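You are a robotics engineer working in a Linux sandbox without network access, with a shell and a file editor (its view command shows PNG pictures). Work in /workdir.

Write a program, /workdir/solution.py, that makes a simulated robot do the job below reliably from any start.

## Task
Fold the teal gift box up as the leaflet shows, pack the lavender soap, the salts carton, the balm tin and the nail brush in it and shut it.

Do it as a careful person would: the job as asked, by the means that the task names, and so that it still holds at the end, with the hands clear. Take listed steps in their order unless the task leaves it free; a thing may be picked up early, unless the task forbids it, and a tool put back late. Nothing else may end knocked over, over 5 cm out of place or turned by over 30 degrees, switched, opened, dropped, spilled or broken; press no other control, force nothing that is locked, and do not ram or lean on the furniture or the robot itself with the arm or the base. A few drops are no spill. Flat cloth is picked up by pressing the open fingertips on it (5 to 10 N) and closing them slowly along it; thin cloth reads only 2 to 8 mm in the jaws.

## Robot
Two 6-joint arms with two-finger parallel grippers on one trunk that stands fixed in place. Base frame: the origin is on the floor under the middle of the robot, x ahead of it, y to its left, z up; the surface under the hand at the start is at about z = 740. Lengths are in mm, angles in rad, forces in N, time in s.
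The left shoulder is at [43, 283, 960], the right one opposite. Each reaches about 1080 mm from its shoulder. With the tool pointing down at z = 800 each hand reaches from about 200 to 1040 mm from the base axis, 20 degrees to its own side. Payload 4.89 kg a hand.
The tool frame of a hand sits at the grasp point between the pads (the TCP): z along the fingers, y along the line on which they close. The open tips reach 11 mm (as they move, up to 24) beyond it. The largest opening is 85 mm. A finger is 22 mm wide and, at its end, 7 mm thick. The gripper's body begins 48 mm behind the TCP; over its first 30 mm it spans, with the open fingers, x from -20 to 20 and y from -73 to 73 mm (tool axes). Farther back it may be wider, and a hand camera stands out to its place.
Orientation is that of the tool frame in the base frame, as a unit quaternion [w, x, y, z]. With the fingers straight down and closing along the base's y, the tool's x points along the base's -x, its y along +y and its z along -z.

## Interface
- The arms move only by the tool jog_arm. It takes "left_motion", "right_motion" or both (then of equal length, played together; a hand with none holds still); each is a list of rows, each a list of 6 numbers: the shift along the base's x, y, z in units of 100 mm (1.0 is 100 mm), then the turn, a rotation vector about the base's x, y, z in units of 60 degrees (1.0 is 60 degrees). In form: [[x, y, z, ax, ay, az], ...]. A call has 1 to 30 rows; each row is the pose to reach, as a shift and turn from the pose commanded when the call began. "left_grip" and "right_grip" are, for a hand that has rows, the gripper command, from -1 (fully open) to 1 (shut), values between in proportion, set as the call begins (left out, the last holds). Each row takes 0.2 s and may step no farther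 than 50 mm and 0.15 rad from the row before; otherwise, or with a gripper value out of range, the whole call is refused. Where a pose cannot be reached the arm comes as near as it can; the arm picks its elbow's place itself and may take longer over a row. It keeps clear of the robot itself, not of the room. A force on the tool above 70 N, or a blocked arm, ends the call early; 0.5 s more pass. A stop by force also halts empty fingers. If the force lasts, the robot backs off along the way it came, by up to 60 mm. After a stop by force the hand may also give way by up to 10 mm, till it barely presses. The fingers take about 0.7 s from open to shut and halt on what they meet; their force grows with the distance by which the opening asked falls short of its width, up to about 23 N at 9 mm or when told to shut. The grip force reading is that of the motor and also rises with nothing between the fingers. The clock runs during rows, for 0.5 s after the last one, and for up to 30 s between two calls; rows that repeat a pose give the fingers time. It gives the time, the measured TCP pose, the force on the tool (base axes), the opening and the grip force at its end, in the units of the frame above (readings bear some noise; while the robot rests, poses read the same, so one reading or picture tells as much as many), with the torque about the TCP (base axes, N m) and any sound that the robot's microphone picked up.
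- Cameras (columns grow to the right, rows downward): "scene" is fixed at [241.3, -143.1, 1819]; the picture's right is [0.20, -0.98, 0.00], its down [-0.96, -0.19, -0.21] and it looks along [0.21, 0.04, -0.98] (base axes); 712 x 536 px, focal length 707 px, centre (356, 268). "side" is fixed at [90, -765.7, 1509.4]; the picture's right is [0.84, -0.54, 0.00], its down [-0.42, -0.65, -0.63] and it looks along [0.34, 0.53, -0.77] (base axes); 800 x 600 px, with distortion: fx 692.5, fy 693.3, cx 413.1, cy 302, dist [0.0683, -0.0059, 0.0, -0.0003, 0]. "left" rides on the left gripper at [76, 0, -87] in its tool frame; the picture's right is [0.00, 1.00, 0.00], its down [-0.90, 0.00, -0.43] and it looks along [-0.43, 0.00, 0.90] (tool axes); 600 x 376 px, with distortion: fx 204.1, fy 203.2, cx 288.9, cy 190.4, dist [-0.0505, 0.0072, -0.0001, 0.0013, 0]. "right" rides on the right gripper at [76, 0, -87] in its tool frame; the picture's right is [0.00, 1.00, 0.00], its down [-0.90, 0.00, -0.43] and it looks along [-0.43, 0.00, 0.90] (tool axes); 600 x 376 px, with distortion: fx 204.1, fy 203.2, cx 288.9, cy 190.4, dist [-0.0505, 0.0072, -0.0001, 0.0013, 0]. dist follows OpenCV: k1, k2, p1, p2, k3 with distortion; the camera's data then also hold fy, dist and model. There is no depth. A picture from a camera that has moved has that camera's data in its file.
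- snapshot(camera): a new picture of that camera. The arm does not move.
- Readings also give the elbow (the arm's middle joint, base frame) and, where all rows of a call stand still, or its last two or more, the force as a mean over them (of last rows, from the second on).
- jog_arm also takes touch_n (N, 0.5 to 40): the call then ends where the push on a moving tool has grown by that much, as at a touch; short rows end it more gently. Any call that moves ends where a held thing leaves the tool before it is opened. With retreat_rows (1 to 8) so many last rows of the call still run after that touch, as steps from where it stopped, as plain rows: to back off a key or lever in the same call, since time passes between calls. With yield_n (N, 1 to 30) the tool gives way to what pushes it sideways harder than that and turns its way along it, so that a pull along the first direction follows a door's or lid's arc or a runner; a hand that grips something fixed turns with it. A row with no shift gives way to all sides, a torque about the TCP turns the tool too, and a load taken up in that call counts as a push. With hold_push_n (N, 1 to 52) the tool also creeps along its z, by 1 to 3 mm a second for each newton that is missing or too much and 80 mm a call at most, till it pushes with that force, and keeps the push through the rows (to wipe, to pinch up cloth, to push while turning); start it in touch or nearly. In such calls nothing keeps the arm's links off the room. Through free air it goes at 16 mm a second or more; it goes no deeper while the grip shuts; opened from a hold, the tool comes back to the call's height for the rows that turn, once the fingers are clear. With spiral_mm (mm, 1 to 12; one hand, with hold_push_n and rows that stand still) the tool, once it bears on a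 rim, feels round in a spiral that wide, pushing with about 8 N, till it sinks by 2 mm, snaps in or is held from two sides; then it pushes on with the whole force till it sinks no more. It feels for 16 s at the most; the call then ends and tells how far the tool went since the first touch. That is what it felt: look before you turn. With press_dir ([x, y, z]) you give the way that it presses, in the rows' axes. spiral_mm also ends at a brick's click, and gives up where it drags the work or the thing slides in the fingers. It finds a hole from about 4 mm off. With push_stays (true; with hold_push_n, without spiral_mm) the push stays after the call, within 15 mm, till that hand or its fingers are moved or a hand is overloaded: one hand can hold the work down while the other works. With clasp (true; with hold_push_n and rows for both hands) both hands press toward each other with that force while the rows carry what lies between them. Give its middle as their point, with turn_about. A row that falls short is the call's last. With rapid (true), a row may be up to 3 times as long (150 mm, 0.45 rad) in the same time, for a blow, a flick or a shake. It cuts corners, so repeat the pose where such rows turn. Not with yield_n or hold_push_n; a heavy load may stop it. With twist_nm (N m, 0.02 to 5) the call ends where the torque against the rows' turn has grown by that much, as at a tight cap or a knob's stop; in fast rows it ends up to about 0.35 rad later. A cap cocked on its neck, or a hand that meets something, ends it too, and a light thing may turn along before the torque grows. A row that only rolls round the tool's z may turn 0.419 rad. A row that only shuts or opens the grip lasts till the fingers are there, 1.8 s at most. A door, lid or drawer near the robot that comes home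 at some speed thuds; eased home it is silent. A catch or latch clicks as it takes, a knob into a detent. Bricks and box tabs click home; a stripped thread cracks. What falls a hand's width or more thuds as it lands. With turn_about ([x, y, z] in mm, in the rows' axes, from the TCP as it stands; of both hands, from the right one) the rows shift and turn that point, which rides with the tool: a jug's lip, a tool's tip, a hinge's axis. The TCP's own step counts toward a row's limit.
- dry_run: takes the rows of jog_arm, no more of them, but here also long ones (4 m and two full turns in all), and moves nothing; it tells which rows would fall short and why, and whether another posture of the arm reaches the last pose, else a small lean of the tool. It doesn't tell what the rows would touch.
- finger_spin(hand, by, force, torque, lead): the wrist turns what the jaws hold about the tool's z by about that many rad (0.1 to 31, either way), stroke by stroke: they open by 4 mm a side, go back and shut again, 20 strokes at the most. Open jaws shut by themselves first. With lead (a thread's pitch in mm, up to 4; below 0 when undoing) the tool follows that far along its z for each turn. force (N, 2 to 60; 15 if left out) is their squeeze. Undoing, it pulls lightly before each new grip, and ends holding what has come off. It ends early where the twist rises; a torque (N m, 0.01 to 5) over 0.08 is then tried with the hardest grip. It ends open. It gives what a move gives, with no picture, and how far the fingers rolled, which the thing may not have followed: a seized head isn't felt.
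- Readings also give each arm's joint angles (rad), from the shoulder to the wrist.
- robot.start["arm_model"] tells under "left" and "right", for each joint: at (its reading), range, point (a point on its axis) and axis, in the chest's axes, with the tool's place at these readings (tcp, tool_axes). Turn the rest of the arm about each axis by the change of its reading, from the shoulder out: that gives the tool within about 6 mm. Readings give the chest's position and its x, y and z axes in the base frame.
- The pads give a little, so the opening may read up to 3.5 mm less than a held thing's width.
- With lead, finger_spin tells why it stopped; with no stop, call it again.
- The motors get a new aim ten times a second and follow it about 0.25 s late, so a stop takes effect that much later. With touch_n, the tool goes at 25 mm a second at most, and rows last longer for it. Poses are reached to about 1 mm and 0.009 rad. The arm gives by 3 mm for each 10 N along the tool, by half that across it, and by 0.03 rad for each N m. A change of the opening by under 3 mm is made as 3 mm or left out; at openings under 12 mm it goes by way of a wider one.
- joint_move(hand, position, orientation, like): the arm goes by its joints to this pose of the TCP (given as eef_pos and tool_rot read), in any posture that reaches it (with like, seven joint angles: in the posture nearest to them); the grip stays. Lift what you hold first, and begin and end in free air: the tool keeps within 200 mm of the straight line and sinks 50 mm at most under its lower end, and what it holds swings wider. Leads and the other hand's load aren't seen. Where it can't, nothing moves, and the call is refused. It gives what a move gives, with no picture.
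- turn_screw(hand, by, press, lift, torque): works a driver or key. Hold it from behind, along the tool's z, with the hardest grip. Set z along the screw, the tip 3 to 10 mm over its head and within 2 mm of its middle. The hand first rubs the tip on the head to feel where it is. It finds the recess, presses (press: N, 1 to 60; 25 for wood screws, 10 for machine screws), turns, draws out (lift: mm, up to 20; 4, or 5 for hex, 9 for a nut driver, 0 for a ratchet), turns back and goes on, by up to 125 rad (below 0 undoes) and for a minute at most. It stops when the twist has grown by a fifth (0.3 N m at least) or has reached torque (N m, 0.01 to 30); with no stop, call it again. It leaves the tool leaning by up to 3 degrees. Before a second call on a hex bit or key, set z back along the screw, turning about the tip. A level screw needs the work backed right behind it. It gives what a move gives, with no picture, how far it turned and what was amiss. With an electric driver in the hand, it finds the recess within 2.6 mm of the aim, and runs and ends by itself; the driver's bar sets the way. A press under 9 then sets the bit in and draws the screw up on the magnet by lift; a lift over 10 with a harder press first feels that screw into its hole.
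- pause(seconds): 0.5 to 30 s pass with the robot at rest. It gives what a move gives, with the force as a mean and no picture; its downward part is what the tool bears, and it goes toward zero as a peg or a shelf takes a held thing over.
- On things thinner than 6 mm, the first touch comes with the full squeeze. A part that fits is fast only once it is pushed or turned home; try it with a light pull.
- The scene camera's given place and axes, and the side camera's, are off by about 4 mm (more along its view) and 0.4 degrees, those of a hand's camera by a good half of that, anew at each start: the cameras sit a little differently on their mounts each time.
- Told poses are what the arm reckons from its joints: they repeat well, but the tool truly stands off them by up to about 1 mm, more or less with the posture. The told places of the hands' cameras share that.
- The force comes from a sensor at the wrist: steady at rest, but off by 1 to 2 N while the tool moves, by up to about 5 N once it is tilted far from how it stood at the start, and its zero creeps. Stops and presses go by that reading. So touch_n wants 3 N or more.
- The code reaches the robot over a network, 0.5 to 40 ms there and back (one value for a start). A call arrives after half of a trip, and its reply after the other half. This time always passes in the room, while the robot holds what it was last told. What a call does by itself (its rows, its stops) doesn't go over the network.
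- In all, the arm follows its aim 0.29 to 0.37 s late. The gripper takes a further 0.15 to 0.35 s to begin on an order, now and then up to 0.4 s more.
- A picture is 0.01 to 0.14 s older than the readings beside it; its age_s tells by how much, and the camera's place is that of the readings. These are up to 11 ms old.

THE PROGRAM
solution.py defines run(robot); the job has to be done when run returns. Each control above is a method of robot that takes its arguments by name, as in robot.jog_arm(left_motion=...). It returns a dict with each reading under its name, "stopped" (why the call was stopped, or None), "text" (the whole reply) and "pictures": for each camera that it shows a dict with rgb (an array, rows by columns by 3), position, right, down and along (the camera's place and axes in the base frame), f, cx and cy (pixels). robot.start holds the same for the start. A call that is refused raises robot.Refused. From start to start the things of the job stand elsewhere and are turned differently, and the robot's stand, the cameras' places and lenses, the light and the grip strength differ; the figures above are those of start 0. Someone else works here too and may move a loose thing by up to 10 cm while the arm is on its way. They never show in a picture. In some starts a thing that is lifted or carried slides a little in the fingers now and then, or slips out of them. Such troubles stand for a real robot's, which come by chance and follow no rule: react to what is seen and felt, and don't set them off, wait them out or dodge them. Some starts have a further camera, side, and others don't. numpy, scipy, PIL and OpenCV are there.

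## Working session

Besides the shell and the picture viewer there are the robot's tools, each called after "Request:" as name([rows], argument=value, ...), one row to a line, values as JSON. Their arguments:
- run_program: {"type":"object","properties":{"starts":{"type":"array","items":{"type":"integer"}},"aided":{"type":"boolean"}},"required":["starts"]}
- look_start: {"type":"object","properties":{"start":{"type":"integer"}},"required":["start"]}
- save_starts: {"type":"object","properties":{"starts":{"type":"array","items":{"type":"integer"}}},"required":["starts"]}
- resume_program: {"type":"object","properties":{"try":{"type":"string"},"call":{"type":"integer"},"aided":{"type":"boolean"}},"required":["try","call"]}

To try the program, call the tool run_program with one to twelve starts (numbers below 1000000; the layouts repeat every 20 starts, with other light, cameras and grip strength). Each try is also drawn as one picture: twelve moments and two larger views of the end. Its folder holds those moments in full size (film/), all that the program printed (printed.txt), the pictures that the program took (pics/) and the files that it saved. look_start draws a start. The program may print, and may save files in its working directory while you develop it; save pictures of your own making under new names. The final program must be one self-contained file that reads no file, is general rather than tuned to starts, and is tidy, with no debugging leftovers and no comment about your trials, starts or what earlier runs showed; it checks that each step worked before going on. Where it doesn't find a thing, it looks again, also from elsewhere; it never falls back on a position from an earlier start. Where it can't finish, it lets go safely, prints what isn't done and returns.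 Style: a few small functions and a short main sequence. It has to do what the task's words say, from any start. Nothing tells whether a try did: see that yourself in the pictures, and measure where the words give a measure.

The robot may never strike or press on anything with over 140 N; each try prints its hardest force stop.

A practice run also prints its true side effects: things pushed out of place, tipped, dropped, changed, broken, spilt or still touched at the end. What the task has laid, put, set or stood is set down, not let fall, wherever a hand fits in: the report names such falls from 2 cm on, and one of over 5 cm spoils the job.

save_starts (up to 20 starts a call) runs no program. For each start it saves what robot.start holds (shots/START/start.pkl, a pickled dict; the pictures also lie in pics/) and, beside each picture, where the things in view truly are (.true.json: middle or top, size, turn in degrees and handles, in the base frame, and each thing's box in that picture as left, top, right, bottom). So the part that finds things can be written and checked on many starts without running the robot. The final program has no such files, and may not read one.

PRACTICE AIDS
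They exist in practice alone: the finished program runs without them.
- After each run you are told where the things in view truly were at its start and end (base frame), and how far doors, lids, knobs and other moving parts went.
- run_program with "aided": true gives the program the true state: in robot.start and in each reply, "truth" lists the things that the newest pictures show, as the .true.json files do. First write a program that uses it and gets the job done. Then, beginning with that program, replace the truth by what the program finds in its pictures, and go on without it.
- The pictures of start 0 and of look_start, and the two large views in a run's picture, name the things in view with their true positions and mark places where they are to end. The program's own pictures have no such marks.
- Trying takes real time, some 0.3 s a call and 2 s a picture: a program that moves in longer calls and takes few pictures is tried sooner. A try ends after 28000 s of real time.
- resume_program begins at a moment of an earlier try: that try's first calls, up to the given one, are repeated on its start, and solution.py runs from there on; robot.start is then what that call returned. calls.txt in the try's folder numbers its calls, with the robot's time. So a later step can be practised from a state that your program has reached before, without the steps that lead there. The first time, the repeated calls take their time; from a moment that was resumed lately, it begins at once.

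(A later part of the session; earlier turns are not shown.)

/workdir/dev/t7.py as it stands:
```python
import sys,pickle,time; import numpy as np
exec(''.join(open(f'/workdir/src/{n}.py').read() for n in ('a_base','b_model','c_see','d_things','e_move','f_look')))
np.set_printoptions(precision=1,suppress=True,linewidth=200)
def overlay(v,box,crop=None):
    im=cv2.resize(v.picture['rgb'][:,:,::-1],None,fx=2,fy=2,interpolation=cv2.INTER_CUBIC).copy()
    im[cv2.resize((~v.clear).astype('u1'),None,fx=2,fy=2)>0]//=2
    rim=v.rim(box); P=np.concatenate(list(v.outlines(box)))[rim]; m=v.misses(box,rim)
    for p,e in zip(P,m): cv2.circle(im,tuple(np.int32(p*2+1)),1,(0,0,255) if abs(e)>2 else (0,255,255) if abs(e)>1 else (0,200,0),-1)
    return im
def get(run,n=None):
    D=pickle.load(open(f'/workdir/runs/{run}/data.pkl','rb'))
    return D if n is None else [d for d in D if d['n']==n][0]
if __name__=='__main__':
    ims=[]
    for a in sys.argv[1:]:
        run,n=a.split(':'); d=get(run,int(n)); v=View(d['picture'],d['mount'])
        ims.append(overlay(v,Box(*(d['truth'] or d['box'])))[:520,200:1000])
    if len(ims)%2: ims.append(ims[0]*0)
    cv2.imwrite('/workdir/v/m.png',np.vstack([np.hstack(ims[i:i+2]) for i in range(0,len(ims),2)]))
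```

```bash
cd /workdir && export OMP_NUM_THREADS=1; python3 dev/c1.py; time python3 dev/t11.py 024 | cut -c1-260
```

```text
lavender soap 51 missed [] wrong [(209, 9)]
salts carton 60 missed [] wrong [(203, 9), (256, 10)]
balm tin 40 missed [] wrong []
nail brush 42 missed [] wrong []
_start1 {'soap': 10, ' tin': 12, 'rton': 8} {'soap': 4.1, ' tin': 2.1, 'rton': 2.3} []
start10 {'soap': 7, 'rton': 8, ' tin': 7} {'soap': 1.8, 'rton': 2.1, ' tin': 1.7} []
start12 {'soap': 12, 'rton': 14, ' tin': 9} {'soap': 4.1, 'rton': 11.6, ' tin': 2.3} ['005_left.json salts carton e5 a1', '400_left.json salts carton e12 a1']
start14 {' tin': 10, 'rton': 13, 'soap': 10} {' tin': 1.8, 'rton': 2.7, 'soap': 4.6} []
_start2 {'soap': 8, 'rton': 9, ' tin': 7} {'soap': 1.6, 'rton': 1.8, ' tin': 1.9} []
_start4 {'rton': 11, ' tin': 10, 'soap': 8} {'rton': 3.1, ' tin': 3.3, 'soap': 2.2} []
start55 {'rton': 9, ' tin': 7, 'soap': 7} {'rton': 2.6, ' tin': 2.5, 'soap': 2.0} []
start61 {'soap': 8, ' tin': 9, 'rton': 7} {'soap': 2.1, ' tin': 1.9, 'rton': 1.5} []
_start7 {'soap': 12, ' tin': 11, 'rton': 14} {'soap': 3.8, ' tin': 3.8, 'rton': 5.0} ['359_left.json salts carton e5 a3']
_start9 {'soap': 7, ' tin': 7, 'rton': 5} {'soap': 6.5, ' tin': 3.4, 'rton': 2.1} ['005_left.json lavender soap e6 a1']
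real	1m2.330s
user	1m49.561s
sys	0m11.828s
```

```bash
cd /workdir && ls && cat src/h_pack.py && cat src/i_main.py
```

```text
build.sh
dev
final.py
last.sh
pics
runs
shots
solution.py
src
start0
v


# ---------------------------------------------------------------- packing and shutting

def packed(scene, name):
    """Whether the thing lies in the box, clear of where the lid's wings and flap come down."""
    seen = scene.in_box(name)
    if not seen:
        return False
    length, width, _ = THINGS[name][0]
    c, s = (1, 0) if length == width else np.abs([cos(seen[2] - scene.box.yaw), sin(seen[2] - scene.box.yaw)])
    x, y = scene.box.inward(*seen[:2])
    return abs(x) + (c * length + s * width) / 2 < 74 and y + (s * length + c * width) / 2 < 66


def draw_off(arms, x, y):
    """Draws the thing at (x, y) away from the box, under a fingertip."""
    arms.go(25, left=[[x, y, TABLE + z, 90, 0, 0, 0] for z in (110, 50)])
    arms.go(left=arms.shifted("left", [0, 0, -35]), touch=5)
    arms.go(10, left=arms.shifted("left", [0, 80, -1.5]))


def lay_flat(arms, x, y, heading):
    """Nudges over the tin that stands on its rim at (x, y), away from the box."""
    side = heading % 180 + 90
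    way = np.array([cos(side), sin(side)]) * np.sign(sin(side))

    def at(along, z):
        return [*((x, y) + along * way), TABLE + z, side, *slant(x, y, side), 0]

    arms.go(25, left=[at(-32, 130), at(-32, 60)])
    arms.go(left=[at(-32, 28), at(3, 28)], touch=6)


def find_to_grip(scene, name):
    """The middle and heading of a thing on the table. One that has fallen awkwardly is put right first."""
    seen = scene.find(name, by_shadow if name == "nail brush" else by_colour)
    if seen and scene.box.inward(*seen[:2])[1] < 140:
        draw_off(scene.arms, *seen[:2])
        raise Trouble("it lay too close to the box")
    if seen:
        return seen
    standing = name == "balm tin" and scene.find(name, on_rim)
    if standing:
        lay_flat(scene.arms, *standing)
    raise Trouble("it stood on its rim" if standing else "it was not seen")


def pack(scene, name):
    """Takes a thing across its width and sets it down at its place in the box."""
    arms, box = scene.arms, scene.box
    (length, width, _), (to_x, to_y, to_side) = THINGS[name]
    inside = scene.in_box(name)
    x, y, heading = inside or find_to_grip(scene, name)
    side = (to_side if inside else 180) if length == width else (heading - 70) % 180 + 70
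    lean = slant(x, y, side)
    play = 10 if inside else 20

    def at(z, opening):
        return [x, y, TABLE + z, side, *lean, opening]

    def to(z, opening, y=to_y):
        return box.pose(to_x, y, z, to_side, *(-np.hypot(*lean) * np.array([cos(to_side), sin(to_side)])), opening)

    arms.go(left=[at(max(arms.height("left"), 110), width + play), at(45, width + play)], step=25)
    if arms.go(left=at(10 if inside else 7, width + play), touch=6) and arms.height("left") > 13:
        raise Trouble("a finger came down on it")
    arms.go(left=[at(arms.height("left"), width - 6)] * 6)
    arms.check_grip("left", width - 3, width + 3)
    arms.carrying = True
    if box.inward(x, y)[1] > 170:  # low over the table, as far as the front wall
        arms.go(25, left=[at(40, width - 6), to(40, width - 6, 170), to(78, width - 6, 135), to(78, width - 6)])
    else:
        arms.go(25, left=[at(78, width - 6), to(78, width - 6)])
    arms.check_grip("left", width - 3, width + 3)
    arms.go(15, left=to(48, width - 6))
    arms.go(left=to(9.5, width - 6), touch=4)
    arms.carrying = False
    arms.go(25, left=[to(arms.height("left"), width + 6)] * 5 + [to(110, width + 6)])


def shut(scene, name):
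    """Brings the lid over with one finger, tucks its flap in with the other and presses it down."""
    arms, box = scene.arms, scene.box
    opening, slope = 62, box["back wall"] + box["lid"]
    bent = np.clip(0.8 * (slope - 37), 0, 55)  # after a first go, the lid's own crease stays bent
    start = min(slope - bent, 60)

    def finger(y, z, lean):
        """The rear finger's inner tip at (y, z)."""
        return box.pose(22, y + opening / 2 * cos(lean), z + 2.8 - opening / 2 * sin(lean), 180, 15, lean, opening)

    def behind(angle):
        """Behind the lid's end, with the back wall at this angle."""
        slopes = np.array([angle, angle + bent, max(angle + bent, 70), angle + bent - 90])
        y, z = np.array([-cos(slopes), sin(slopes)]) @ [51.2, 152.8, -18.5, 1.5]
        return finger(y - 81.5, z + 1.5, -20)

    def on_lid(angle, out, lean):
        """On the lid, `out` from its crease, with the lid this far down from upright."""
        return finger(-81.5 + out * sin(angle) - 1.5 * cos(angle), 52.7 + out * cos(angle) + 1.5 * sin(angle), lean)

    def sweep(poses):
        if arms.go(right=poses, touch=14):
            raise Trouble("the lid caught on something")

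    def tuck(out):
        """Lowers the flap, drawn in by the front finger. Tells whether it went in behind the front wall."""
        sweep([on_lid(60, out, -4)])
        free = arms.force("right")[2]
        sweep([on_lid(a, out, a - 64) for a in np.linspace(60, 73, 5)[1:]])
        caught = arms.go(right=on_lid(78, out, 14), touch=7)
        return not caught and arms.force("right")[2] - free < 5

    ready = box.pose(25, -260, 240, 180, 15, -20, opening)
    press(arms, box, "left", box.pose(-43, 80, 58.5, 180, -24, 28), 16, right=ready)  # on top of the front wall
    arms.go(right=[behind(start) + [0, 0, up, 0, 0, 0, 22] for up in (80, 0)])
    try:
        sweep([behind(a) for a in np.linspace(start, 90, 13)])
        sweep([on_lid(a, np.interp(a, (20, 48), (134, 87)), max(-20, a - 64)) for a in np.linspace(bent, 56, 14)[1:]])
        if not any(tuck(out) for out in (87, 80, 73)):
            raise Trouble("the flap did not go in behind the front wall")
        sweep([on_lid(78, 120, 10), on_lid(78, 120, -15)])
        arms.go(right=[on_lid(a, 120, -15) for a in np.linspace(78, 92.5, 8)[1:]], touch=14)
        arms.wait(6)
        arms.go(2, right=arms.shifted("right", [0, 0, 14]))
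    finally:
        arms.go(12, right=arms.raised("right", OVER_LID))  # the lid may spring up, so the box is held meanwhile


# ---------------------------------------------------------------- the job

def steps(edge):
    """The leaflet's steps: what to do, to what, where the box must lie for it, and the angles that result.
    The places leave table under the fingers, room to the leaflets, and both arms within their reach."""
    inner = edge + 161
    outer = np.clip(440, inner, edge + 204)
    walls, lid = -230, -135
    return [
        (fold_flap, "far side", (inner, walls), {"far side": 89, "far front ear": -30, "far back ear": -30}),
        (fold_flap, "near side", (inner, walls), {"near side": 89, "near front ear": -30, "near back ear": -30}),
        (fold_ear, "far back ear", (inner, walls), {"far back ear": 90}),
        (fold_ear, "far front ear", (inner, walls), {"far front ear": 90}),
        (fold_ear, "near front ear", (outer, walls), {"near front ear": 90}),
        (fold_ear, "near back ear", (outer, walls), {"near back ear": 90}),
        (lift_front, "front wall", (outer, walls), {"front wall": 22, "wall top": 5, "inner wall": 3}),
        (lock_front, "inner wall", (outer, walls), {"front wall": 90, "wall top": 81, "inner wall": 99}),
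        (fold_flap, "near wing", (outer, -85), {"near wing": 92}),
        (fold_flap, "lid flap", (inner, lid), {"lid flap": 80}),
        (fold_flap, "far wing", (inner, lid), {"far wing": 92}),
        (raise_back, "back wall", None, {"back wall": 37}),
        *[(pack, name, None, {}) for name in THINGS],
        (shut, "lid", None, {"back wall": 90, "lid": 90}),
    ]


def worked(scene, action, name, angles):
    """Whether the last picture shows the step done."""
    box = scene.box
    if action is pack:
        return packed(scene, name)
    if action is lift_front:
        return 51 * sin(box[name]) + 56 * sin(box[name] + box["wall top"] + box["inner wall"]) > 30
    first = next(iter(angles))
    return box[first] > angles[first] - 14 and (action is not shut or box["back wall"] + box["lid"] > 172)


def do(scene, action, name, place, angles):
    """Does a step, looks at the outcome, and does it again if need be."""
    for _ in range(8):
        trouble, sound = "the picture does not show it in place", True
        try:
            if place:
                slide(scene, *place)
            action(scene, name)
        except Trouble as error:
            # A thing may lie well in the box for all that, but one that fell there is set down anew.
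            trouble, sound = error, action is pack and not scene.arms.carrying
            scene.arms.let_go()
        scene.look(angles)
        if sound and worked(scene, action, name, angles):
            return
        print(f"The {name} is not done yet: {trouble}.")
    raise Trouble(f"the {name} did not work out")


def run(robot):
    arms, todo = Arms(robot), steps(0)
    try:
        scene = Scene(arms)
        todo = steps(scene.edge)
        while todo:
            do(scene, *todo[0])
            todo.pop(0)
        print("The box is folded, packed and shut.")
    except (Trouble, robot.Refused) as error:
        print(f"Stopped: {error}. Not done: {', '.join(step[1] for step in todo)}.")
        with suppress(Trouble, robot.Refused):
            arms.let_go()
```

```bash
cd /workdir && cat src/a_base.py src/b_model.py src/e_move.py src/f_look.py
```

```text
"""Folds the teal gift box, packs the four things in it and shuts it.

Lengths are in mm, angles in degrees, forces in N. The box's own frame lies on the table under the middle of
its bottom: +x points away from the robot ("far"), +y to the front wall, -y to the lid.
"""
import re
from contextlib import suppress
from itertools import product

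import cv2
import numpy as np
from scipy.ndimage import binary_erosion, binary_fill_holes, map_coordinates
from scipy.optimize import least_squares
from scipy.spatial.transform import Rotation

TABLE = 740.0
HANDS = ("left", "right")


class Trouble(Exception):
    """A step did not work."""


def sin(degrees):
    return np.sin(np.radians(degrees))


def cos(degrees):
    return np.cos(np.radians(degrees))


def turn(x, y, z):
    return Rotation.from_rotvec(np.radians([x, y, z]))


# ---------------------------------------------------------------- the box

def blank():
    """The panels as they lie flat. Name: (parent, a point on the crease, the way out from it, the outline)."""
    def whole(*half):
        return [*half, *[(-x, y) for x, y in half[::-1]]]

    def dotted(corners):
        sides = zip(corners, np.roll(corners, -1, 0))
        return np.concatenate([np.linspace(a, b, int(np.linalg.norm(b - a) / 7) + 1, endpoint=False) for a, b in sides])

    panels = {
        "bottom": (None, (0, 0), (0, 1), whole((81.5, -81.5), (81.5, 81.5))),
        "front wall": ("bottom", (0, 81.5), (0, 1), whole((82, 81.5), (82, 132.8))),
        "wall top": ("front wall", (0, 132.8), (0, 1), whole((80, 132.8), (80, 139.4))),
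        "inner wall": ("wall top", (0, 139.4), (0, 1),
                       whole((79, 139.4), (76, 189), (60, 189), (58, 192), (32, 192), (30, 189))),
        "back wall": ("bottom", (0, -81.5), (0, -1), whole((82, -81.5), (82, -132.7))),
        "lid": ("back wall", (0, -132.7), (0, -1), whole((77, -132.7), (77, -285.5))),
        "lid flap": ("lid", (0, -285.5), (0, -1), whole((72, -285.5), (60, -328))),
    }
    side = [(81.5, -78.3), (132.6, -78.3), (132.6, 78.3), (81.5, 78.3)]
    ear = [(85, 78.3), (131, 78.3), (131, 116), (121, 137), (85, 137)]
    wing = [(77, -138), (87, -141.7), (96, -147.7), (105, -157.7), (113, -170), (119.5, -183), (119.5, -262),
            (77, -278.5)]
    for where, sx in (("far", 1), ("near", -1)):
        panels[where + " side"] = ("bottom", (81.5 * sx, 0), (sx, 0), np.multiply(side, (sx, 1)))
        panels[where + " wing"] = ("lid", (77 * sx, 0), (sx, 0), np.multiply(wing, (sx, 1)))
        for end, sy in (("front", 1), ("back", -1)):
            panels[f"{where} {end} ear"] = (where + " side", (0, 78.3 * sy), (0, sy), np.multiply(ear, (sx, sy)))
    return {name: (*panel[:3], dotted(panel[3])) for name, panel in panels.items()}


PANELS = blank()

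THINGS = {  # length, width and height; its place in the box: x, y and heading
    "lavender soap": ((72, 44, 21), (30, 17, 90)),
    "salts carton": ((70, 40, 20), (-33, 22, 180)),
    "balm tin": ((41, 41, 19), (31, -45, 90)),
    "nail brush": ((70, 30, 21), (-32, -39, 180)),
}


class Box:
    """Where the box lies on the table, and how far each panel is turned up."""

    def __init__(self, x, y, yaw, angles):
        self.x, self.y, self.yaw, self.angles = x, y, yaw, angles

    def but(self, changes):
        """A copy with other values for some of x, y, yaw and the angles."""
        angles = {name: changes.get(name, angle) for name, angle in self.angles.items()}
        return Box(*(changes.get(name, self[name]) for name in ("x", "y", "yaw")), angles)

    def __getitem__(self, name):
        return self.angles[name] if name in self.angles else getattr(self, name)

    def along(self, x, y, z=0):
        """A vector of the box's frame in the base's axes."""
        return turn(0, 0, self.yaw).apply([x, y, z])

    def inward(self, x, y):
        """A place on the table in the box's frame."""
        return turn(0, 0, -self.yaw).apply([x - self.x, y - self.y, 0])[:2]

    def pose(self, x, y, z, side, lean_x=0, lean_y=0, opening=0):
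        """A hand's pose (see tcp_of), given in the box's frame."""
        return np.array([*(self.along(x, y, z) + [self.x, self.y, TABLE]), side + self.yaw,
                         *self.along(lean_x, lean_y)[:2], opening])

    def faces(self, eye):
        """The outline of each panel's face that is turned to the eye, in the base frame."""
        placed = {None: (turn(0, 0, self.yaw).as_matrix(), np.array([self.x, self.y, TABLE + 1.5]))}
        for name, (parent, crease, way, outline) in PANELS.items():
            (rot, at), crease = placed[parent], np.array([*crease, 0])
            turned = rot @ turn(*np.multiply((way[1], -way[0], 0), self.angles[name])).as_matrix()
            rot, at = placed[name] = turned, at + (rot - turned) @ crease
            yield outline @ rot.T[:2] + at + rot[:, 2] * 1.5 * np.sign(rot[:, 2] @ (eye - at))


# ---------------------------------------------------------------- moving

def reach(opening):
    """How far the fingertips stand beyond the TCP at this opening."""
    return np.sqrt(57.15 ** 2 - (opening / 2 - 4.9) ** 2) - 32.3


def tcp_of(pose):
    """A pose is the fingertips' x, y and z, the side that the camera is on, the lean to +x and +y, the opening."""
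    x, y, z, side, lean_x, lean_y, opening = pose
    rot = turn(-lean_y, lean_x, 0) * turn(0, 0, side - 180) * turn(0, 180, 0)
    return np.array([x, y, z]) - rot.apply([0, 0, reach(opening)]), rot


class Arms:
    """Moves the hands through lists of poses and keeps the last readings."""

    def __init__(self, robot):
        self.robot, self.reading = robot, robot.start
        self.aim, self.pose = {}, {}
        self.clicks, self.carrying = 0, False
        for hand in HANDS:
            self.resync(hand, 180, self.width(hand))

    def width(self, hand):
        return self.reading[hand + "_width"]

    def force(self, hand):
        return np.array(self.reading[hand + "_wrist_force"], float)

    def height(self, hand):
        return self.pose[hand][2] - TABLE

    def check_grip(self, hand, least, most):
        if not least < self.width(hand) < most:
            raise Trouble(f"the fingers shut to {self.width(hand):.0f} mm")

    def resync(self, hand, side, opening):
        """Takes the measured pose as the commanded one."""
        at = np.array(self.reading[hand + "_eef_pos"])
        rot = Rotation.from_quat(np.roll(self.reading[hand + "_tool_rot"], -1))
        up = -rot.apply([0, 0, 1])
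        lean = np.degrees(up[:2] / np.sinc(np.arccos(min(up[2], 1)) / np.pi))
        camera = (turn(-lean[1], lean[0], 0).inv() * rot).apply([1, 0, 0])
        side += (np.degrees(np.arctan2(camera[1], camera[0])) - side + 180) % 360 - 180
        self.aim[hand], self.pose[hand] = (at, rot), np.array([*(at - up * reach(opening)), side, *lean, opening])

    def rows(self, paths, step):
        """Cuts the paths of one or both hands into the same number of rows."""
        rows = {hand: [self.pose[hand]] for hand in paths}
        for i in range(max(map(len, paths.values()))):
            legs = {hand: (rows[hand][-1], path[min(i, len(path) - 1)]) for hand, path in paths.items()}
            count = max(max(np.linalg.norm((b - a)[:3]) / step, np.linalg.norm((b - a)[3:6]) / 7.8, 1)
                        + (np.linalg.norm((b - a)[:3]) > 25) * abs(b - a)[6] / 100 for a, b in legs.values())
            for hand, (a, b) in legs.items():
                rows[hand] += list(np.linspace(a, b, int(np.ceil(count)) + 1)[1:])
        return {hand: poses[1:] for hand, poses in rows.items()}

    def jog(self, rows, opening, touch):
        """One call of jog_arm. Returns why it ended early, if it did."""
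        call = {"touch_n": touch} if touch else {}
        for hand, poses in rows.items():
            at, rot = self.aim[hand]
            tcps = [tcp_of(pose) for pose in poses]
            call[hand + "_motion"] = [[*((p - at) / 100), *((r * rot.inv()).as_rotvec() * 3 / np.pi)] for p, r in tcps]
            call[hand + "_grip"] = max(-1.0, 1 - 2 * opening[hand] / 85)
        self.take(self.robot.jog_arm(**call))
        for hand, poses in rows.items():
            self.aim[hand], self.pose[hand] = tcp_of(poses[-1]), poses[-1]
        return self.reading["stopped"] or ("out of reach" if "out of reach" in self.reading["text"] else None)

    def go(self, step=40, touch=None, jolts=3, **paths):
        """Moves along the given poses, `step` mm a row. Returns True if a touch of `touch` N ended the move."""
        rows = self.rows({hand: np.atleast_2d(path) for hand, path in paths.items()}, step)
        opening = {hand: poses[-1][6] for hand, poses in rows.items()}
        for first in range(0, min(map(len, rows.values())), 30):
            stop = self.jog({hand: poses[first:first + 30] for hand, poses in rows.items()}, opening, touch)
            if not stop:
                continue
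            meant = dict(self.pose)
            for hand in HANDS:
                self.resync(hand, meant[hand][3], meant[hand][6])
            touched = "as much as was asked" in stop
            # Card that snaps down jolts the hand that holds it, and card that springs free counts as a lost thing.
            jolt = re.search(r"limit at 7[0-5] N", stop) or "left the tool" in stop and not self.carrying
            if not (touched or jolt and jolts):
                raise Trouble(stop)
            for hand in HANDS:
                if hand not in rows and np.linalg.norm((meant[hand] - self.pose[hand])[:3]) > 2:
                    self.go(3.5, None, jolts - 1, **{hand: meant[hand]})
            row = re.search(r"row (\d+)", stop)
            done = first + (int(row.group(1)) - 1 if row else 0)
            rest = {hand: poses[min(done, len(poses) - 1):] for hand, poses in rows.items()}
            return touched or self.go(step, touch, jolts - 1, **rest)
        return False

    def take(self, reading):
        self.reading = reading
        self.clicks += sum(line.count("click") for line in reading["text"].split("\n") if line.startswith("heard"))

    def wait(self, seconds):
        self.take(self.robot.pause(seconds=seconds))

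    def shifted(self, hand, shift, opening=0):
        """The hand's commanded pose, shifted along the base's axes and opened further."""
        return self.pose[hand] + np.r_[shift, 0, 0, 0, opening]

    def raised(self, hand, height):
        """The hand's commanded pose, at least this high over the table."""
        return self.shifted(hand, [0, 0, max(0, height - self.height(hand))])

    def let_go(self):
        """Sets down what is carried, and takes the hands off the card: the one that holds it down last."""
        carried, self.carrying = self.carrying, False
        for hand in sorted(HANDS, key=lambda hand: self.force(hand)[2]):
            if self.width(hand) > self.pose[hand][6] + 1.5:
                if carried:
                    self.go(touch=4, **{hand: self.shifted(hand, [0, 0, 7 - self.height(hand)])})
                self.go(**{hand: [self.shifted(hand, [0, 0, 0], 18)] * 5})
            self.go(15, **{hand: self.raised(hand, 110)})


# ---------------------------------------------------------------- looking

LOOKOUT = 225  # the fingertips' height for a look at the whole box
OVER_LID = 265  # and a height that clears the lid, however it stands
POSE_DOUBTS = {"x": 30, "y": 30, "yaw": 10}


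def slant(x, y, side):
    """The left hand's lean over (x, y): close to its shoulder the wrist has to stand farther out than the fingers."""
    return -25.0 * (np.hypot(x - 60, y - 420) < 305) * np.array([cos(side), sin(side)])


class Scene:
    """What the left hand's camera has shown: the table's edge, the box, and how the camera sits on its mount."""

    def __init__(self, arms):
        self.arms, self.mount, self.box = arms, np.zeros(6), None
        arms.go(**{hand: arms.raised(hand, 335) for hand in HANDS})  # over the leaflets
        arms.go(left=[380, 30, TABLE + 335, 180, 0, 0, 0], right=[420, -520, TABLE + 335, 270, 0, 0, 0])
        wide = self.snap(380, 30, 260)
        self.edge = table_edge(wide)
        flat = Box(self.edge + 160, -100, 0, dict.fromkeys(PANELS, 0.0))
        box = self.search([flat], (), wide)
        views = [self.over(box, 180), self.over(box, 0)]
        self.box, self.mount, _ = fit(views, box, POSE_DOUBTS, self.mount)
        self.view = views[0]
        for view in (wide, *views):
            view.remount(self.mount)
        self.edge = table_edge(wide)

    def snap(self, x, y, height, side=180):
        """A picture taken with the shut fingers pointing at (x, y)."""
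        lean = slant(x, y, side)
        pose = [*((x, y) + height * sin(lean)), TABLE + height, side, *lean, 0]
        self.arms.go(left=[self.arms.raised("left", height), pose, pose])
        return View(self.arms.robot.snapshot(camera="left")["pictures"]["left"], self.mount)

    def over(self, box, side=180):
        """A picture of the box from above, with the right hand out of the way."""
        arms, x, y = self.arms, box.x - 41 * cos(side), box.y - 50
        arms.go(left=[arms.raised("left", LOOKOUT), [x, y + 60, TABLE + LOOKOUT, arms.pose["left"][3], 0, 0, 0]],
                right=[arms.raised("right", OVER_LID), [max(box.x, 420), y - 270, TABLE + OVER_LID, 270, 0, 0, 0]])
        return self.snap(x, y, LOOKOUT, side)

    def match(self, view, guesses, panels, far):
        """The box as the picture shows it, up to `far` mm from a guess and with these panels moved; or None."""
        def merit(box):
            return view.overlap(box) - 2 * sum(abs(box[name] - guesses[0][name]) for name in panels)

        shifts, turns = np.linspace(-far, far, 31), np.linspace(-far, far, 21) / 6
        moves = [("y", shifts), ("x", shifts), ("yaw", turns)]
        bends = [(name, np.arange(-30, 31, 5)) for name in panels]
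        orders = (moves + bends, bends + moves)
        box = max((scan(view, guess, order * 2) for guess in guesses for order in orders), key=merit)
        box, _, share = fit([view], box, {**POSE_DOUBTS, **dict.fromkeys(panels, 10)})
        return box if share > 0.6 else None

    def search(self, guesses, panels, view):
        """Looks for the box in this picture, then from other places over the table."""
        for y in (None, -110, -240, 30):
            view = view if y is None else self.snap(min(self.edge + 230, 500), y, 260)
            found = self.match(view, guesses, panels, 45) or self.match(view, guesses, panels, 200)
            if found:
                self.view = view
                return found
        raise Trouble("the box was not seen")

    def look(self, expected):
        """Finds the box anew after a step: as expected, as it was before, or with the panels sprung back."""
        hoped, panels = self.box.but(expected), [name for name in expected if name in PANELS]
        sprung = hoped.but({name: 0.6 * hoped[name] for name in panels})
        side = 0 if "near" in "".join(panels) else 180  # from across the box, or upright panels show only their edge
        self.box = self.search([hoped, self.box, sprung] if panels else [hoped], panels, self.over(hoped, side))

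    def in_box(self, name):
        """Where the last picture shows this thing in the box, or None."""
        seen = by_colour(self.view, name, self.box.x, self.box.y, 55)
        return seen if seen and np.abs(self.box.inward(*seen[:2])).max() < 80 else None

    def find(self, name, spot):
        """Where `spot` sees a thing on the table, or None: looks from on high, then from right above it."""
        for y, x in product((130, 300, 0, 430), (self.edge + 100, self.edge + 210)):
            seen = spot(self.snap(x + 76, y, 260), name, x + 30, y, 150)
            if seen and self.edge < seen[0] < self.edge + 400:
                seen = spot(self.snap(seen[0] + 30, seen[1], 130), name, *seen[:2], 45)
                if seen:
                    return seen
        return None
```

```bash
cd /workdir && cat src/c_see.py src/d_things.py
```

```text
# ---------------------------------------------------------------- seeing

def balanced(rgb):
    """Takes out the camera's brightness and colour cast, by way of the table's wood."""
    for palest in (0.12, 0.28):  # at first, paper in warm light passes for wood
        hue, saturation, value = cv2.split(cv2.cvtColor(rgb, cv2.COLOR_RGB2HSV))
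        lit = value > 0.5 * np.percentile(value, 95)
        wood = (abs(hue - 35) < 22) & (palest < saturation) & (saturation < 0.6) & lit
        if wood.any():
            rgb = rgb * np.float32([180, 150, 112] / np.median(rgb[wood], 0))
    return rgb


def filled(mask, gap=5):
    disc = cv2.getStructuringElement(cv2.MORPH_ELLIPSE, (gap, gap))
    return cv2.morphologyEx(mask.astype("u1"), cv2.MORPH_CLOSE, disc)


class View:
    """A picture of a hand's camera. `mount` corrects the camera's place: a shift and a turn in its own axes."""

    def __init__(self, picture, mount=np.zeros(6)):
        self.picture, self.rgb = picture, balanced(picture["rgb"].astype("f4"))
        self.remount(mount)
        r, g, b = cv2.split(cv2.GaussianBlur(self.rgb, (0, 0), 0.7))
        cyan = np.minimum((g + b) / 2, 1.1 * np.minimum(g, b))
        self.teal = filled(cyan - r > 5 + 0.1 * cyan)
        self.teal |= binary_erosion(binary_fill_holes(filled(self.teal, 19)), iterations=5)  # with what lies in the box
        u, v = np.meshgrid(np.arange(r.shape[1]) - picture["cx"], np.arange(r.shape[0]) - picture["cy"])
        u, v = np.abs(u / picture["f"]), v / picture["fy"]
        self.clear = (u > 0.2) & (v < 0.16 + 0.5 * u) | (v < 0.03)  # not hidden by the shut fingers
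        inside, outside = (cv2.distanceTransform(m, cv2.DIST_L2, 0) for m in (self.teal, 1 - self.teal))
        self.off_teal = cv2.GaussianBlur(outside - inside + self.teal - 0.5, (0, 0), 1.0)

    def remount(self, mount):
        axes = np.array([self.picture[name] for name in ("right", "down", "along")])
        self.eye = self.picture["position"] + mount[:3] @ axes
        self.axes = turn(*mount[3:]).as_matrix() @ axes

    def pixels(self, points):
        """Columns and rows of points of the base frame."""
        p = self.picture
        x, y, depth = np.moveaxis((points - self.eye) @ self.axes.T, -1, 0)
        x, y = x / np.maximum(depth, 20), y / np.maximum(depth, 20)
        k1, k2, p1, p2, _ = p["dist"]
        r2 = np.minimum(x * x + y * y, 4)
        bent = 1 + k1 * r2 + k2 * r2 ** 2 + 2 * (p1 * y + p2 * x)
        return np.stack([(x * bent + p2 * r2) * p["f"] + p["cx"], (y * bent + p1 * r2) * p["fy"] + p["cy"]], -1)

    def plan(self, x, y, z, half, grain):
        """The picture laid flat at this height round (x, y), `grain` mm a pixel; black where it shows nothing."""
        steps = np.arange(-half, half + 1, grain)
        xs, ys = np.meshgrid(x + steps, y + steps)
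        at = self.pixels(np.dstack([xs, ys, np.full(xs.shape, TABLE + z)])).astype("f4")
        return cv2.remap(self.rgb * self.clear[..., None], at, None, cv2.INTER_LINEAR), xs, ys

    def outlines(self, box):
        """Pixels along the rim of each panel."""
        return [self.pixels(face) for face in box.faces(self.eye)]

    def drawn(self, box):
        mask = np.zeros_like(self.teal)
        for outline in self.outlines(box):
            cv2.fillPoly(mask, [np.int32(outline * 16)], 1, shift=4)
        return filled(mask)

    def overlap(self, box):
        """The teal pixels that the box covers, less the others that it covers."""
        covered = self.teal[(self.drawn(box) > 0) & self.clear]
        return 2 * int(covered.sum()) - len(covered)

    def rim(self, box):
        """Which of the outlines' points lie in clear view, on the edge of the box's picture."""
        at = np.concatenate(self.outlines(box)).T[::-1]
        depth = cv2.distanceTransform(self.drawn(box), cv2.DIST_L2, 0)
        clear = cv2.erode(self.clear.astype("u1"), np.ones((9, 9), "u1"), borderValue=0)
        return (map_coordinates(depth, at, order=1) < 1.7) & (map_coordinates(clear, at, order=0) > 0)

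    def misses(self, box, rim):
        """By how many pixels those points miss the edge of the teal."""
        at = np.concatenate(self.outlines(box))[rim].T[::-1]
        return map_coordinates(self.off_teal, at, order=1, mode="nearest")


def scan(view, box, ranges):
    """Tries each of the named values over its range, in turn, and keeps what covers the teal best."""
    for name, steps in ranges:
        step = max(steps, key=lambda step: view.overlap(box.but({name: box[name] + step})) - abs(step))
        box = box.but({name: box[name] + step})
    return box


def fit(views, box, doubts, mount=None):
    """Lays the box's outline on the teal's edge. `doubts` tells how far each value may be off.
    Given a mount, fits that as well. Returns the box, the mount and the share of the outline that fits."""
    spread = np.r_[list(doubts.values()), [] if mount is None else [3, 3, 3, 0.3, 0.3, 0.3]]

    def tried(steps):
        steps = steps * spread
        for view in views if mount is not None else ():
            view.remount(mount + steps[-6:])
        return box.but({name: box[name] + step for name, step in zip(doubts, steps)})

    def misses(steps):
        now = tried(steps)
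        return np.concatenate([view.misses(now, rim) for view, rim in zip(views, rims)])

    def costs(steps, soft):
        return np.r_[soft * np.arctan(misses(steps) / soft), 1.5 * steps]

    steps = np.zeros(len(spread))
    for soft in (6, 2.5, 1.2):
        rims = [view.rim(tried(steps)) for view in views]
        steps = least_squares(costs, steps, args=(soft,), max_nfev=15, xtol=1e-3).x
    good = np.abs(misses(steps)) < 2
    return tried(steps), None if mount is None else mount + (steps * spread)[-6:], good.sum() / max(len(good), 60)


def colours(rgb):
    """Where a balanced picture has each colour. The brush's is also the table's."""
    hue, saturation, value = cv2.split(cv2.cvtColor(rgb, cv2.COLOR_RGB2HSV))
    wood = (abs(hue - 33) < 11) & (abs(saturation - 0.42) < 0.24) & (saturation * value > 24)
    return {"lavender soap": (abs(hue - 286) < 40) & (saturation > 0.1) & (value > 40),
            "salts carton": (abs(hue - 21) < 14) & (saturation > 0.2 + 0.012 * hue) & (saturation * value > 70),
            "balm tin": ((hue > 328) | (hue < 14)) & (abs(saturation - 0.34) < 0.22) & (value > 90),
            "nail brush": wood & (saturation > 0.32), "wood": wood, "silver": (saturation < 0.26) & (value > 90)}


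def patches(mask, gap):
    """The pixels of each patch of a mask, with specks left out and gaps this wide filled."""
    mask = cv2.morphologyEx(mask.astype("u1"), cv2.MORPH_OPEN, np.ones((3, 3), "u1"))
    count, numbers = cv2.connectedComponents(filled(mask, gap))
    return [cv2.findNonZero(np.uint8(numbers == i)) for i in range(1, count)]


def coloured(rgb, name):
    """The patches that have this thing's colour."""
    labelled = name in ("lavender soap", "salts carton")
    for tint in ((1, 1, 1), (0.93, 1, 1.08)):  # a very bright picture comes out of the balance too warm
        masks = colours(rgb * np.float32(tint))
        yield from patches(masks[name], 31 if labelled else 5)
        if name == "balm tin":  # upside down, it is a silver disc
            yield from (p for p in patches(masks["silver"], 5) if len(p) > 2.7 * cv2.minEnclosingCircle(p)[1] ** 2)


def by_colour(view, name, x, y, half):
    """The middle and heading of a patch of the thing's colour and size near (x, y), or None."""
    length, width, height = THINGS[name][0]
    rgb, xs, ys = view.plan(x, y, 0.8 * height + 1, half + 45, 1)
    found = []
    for points in coloured(rgb, name):
        (u, v), sides, heading = cv2.minAreaRect(points)
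        place = xs[0, 0] + u, ys[0, 0] + v
        slope = np.linalg.norm(place - view.eye[:2]) / (view.eye[2] - TABLE)
        misses = np.subtract(sorted(sides), (width, length)) * (1, 0.7)
        allowed = max(8, 1.3 * height * slope)  # from afar, its sides show as well
        if -8 < min(misses) and max(misses) < allowed and len(points) > 0.7 * sides[0] * sides[1]:
            found.append((np.abs(misses).max(), *place, heading + 90 * (sides[0] < sides[1])))
    return min(found)[1:] if found else None


def on_rim(view, name, x, y, half):
    """The middle and heading of the tin where it stands on its rim near (x, y), or None."""
    rgb, xs, ys = view.plan(x, y, 25, half + 45, 1)
    masks = colours(rgb)
    wood_round = cv2.blur(np.float32(masks["wood"]), (80, 80), borderType=cv2.BORDER_CONSTANT)
    for points in patches(masks["silver"] | masks[name], 5):
        (u, v), sides, heading = cv2.minAreaRect(points)
        if 26 < max(sides) < 52 and 13 < min(sides) < 40 and wood_round[int(v), int(u)] > 0.6:
            return xs[0, 0] + u, ys[0, 0] + v, heading + 90 * (sides[0] < sides[1])
    return None


def by_shadow(view, name, x, y, half):
    """The middle and heading of a wooden thing near (x, y), told from the table by the shadow round its rim."""
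    length, width, height = THINGS[name][0]
    rgb, xs, ys = view.plan(x, y, height, half + 45, 1)
    wood = cv2.erode(np.float32(colours(rgb)["wood"]), np.ones((7, 7)))
    red, _, blue = cv2.split(cv2.GaussianBlur(np.log(rgb + 8), (0, 0), 1.3))
    slopes = [np.gradient(shade) for shade in (red / 0.03, (red - blue) / 0.025)]
    across, down = np.mgrid[-45:46, -45:46][::-1]

    def side(heading, off, size):
        """How much of a rim that faces this way falls off in light or in colour."""
        c, s = cos(heading), sin(heading)
        fall = np.tanh(sum(np.maximum(-c * dx - s * dy, 0) for dy, dx in slopes) ** 2) * wood
        line = np.exp(-(across * c + down * s - off) ** 2 / 3) * (abs(down * c - across * s) < 0.45 * size)
        return cv2.filter2D(np.float32(fall), -1, np.float32(line / line.sum()))

    best = (0,)
    for heading in range(0, 180, 3):
        sides = [side(heading + 90 * i, (length, width)[i % 2] / 2, (width, length)[i % 2]) for i in range(4)]
        score = np.prod(np.add(sides, 0.15), 0) ** 0.25 * (np.maximum(abs(xs - x), abs(ys - y)) < half) - 0.15
        at = score.argmax()
        best = max(best, (score.flat[at], xs.flat[at], ys.flat[at], heading))
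    return best[1:] if best[0] > 0.38 else None


def table_edge(view):
    """The x of the table's near edge."""
    rgb, xs, _ = view.plan(*view.eye[:2], 0, 200, 1)
    wood = colours(rgb)["wood"] & (rgb[..., 0] > 95)
    share = wood.sum(0) / ((rgb.any(2) & ~(rgb[..., 0] < 0.8 * rgb[..., 1])).sum(0) + 20)
    return xs[0, np.argmax(share > 0.4)]
```

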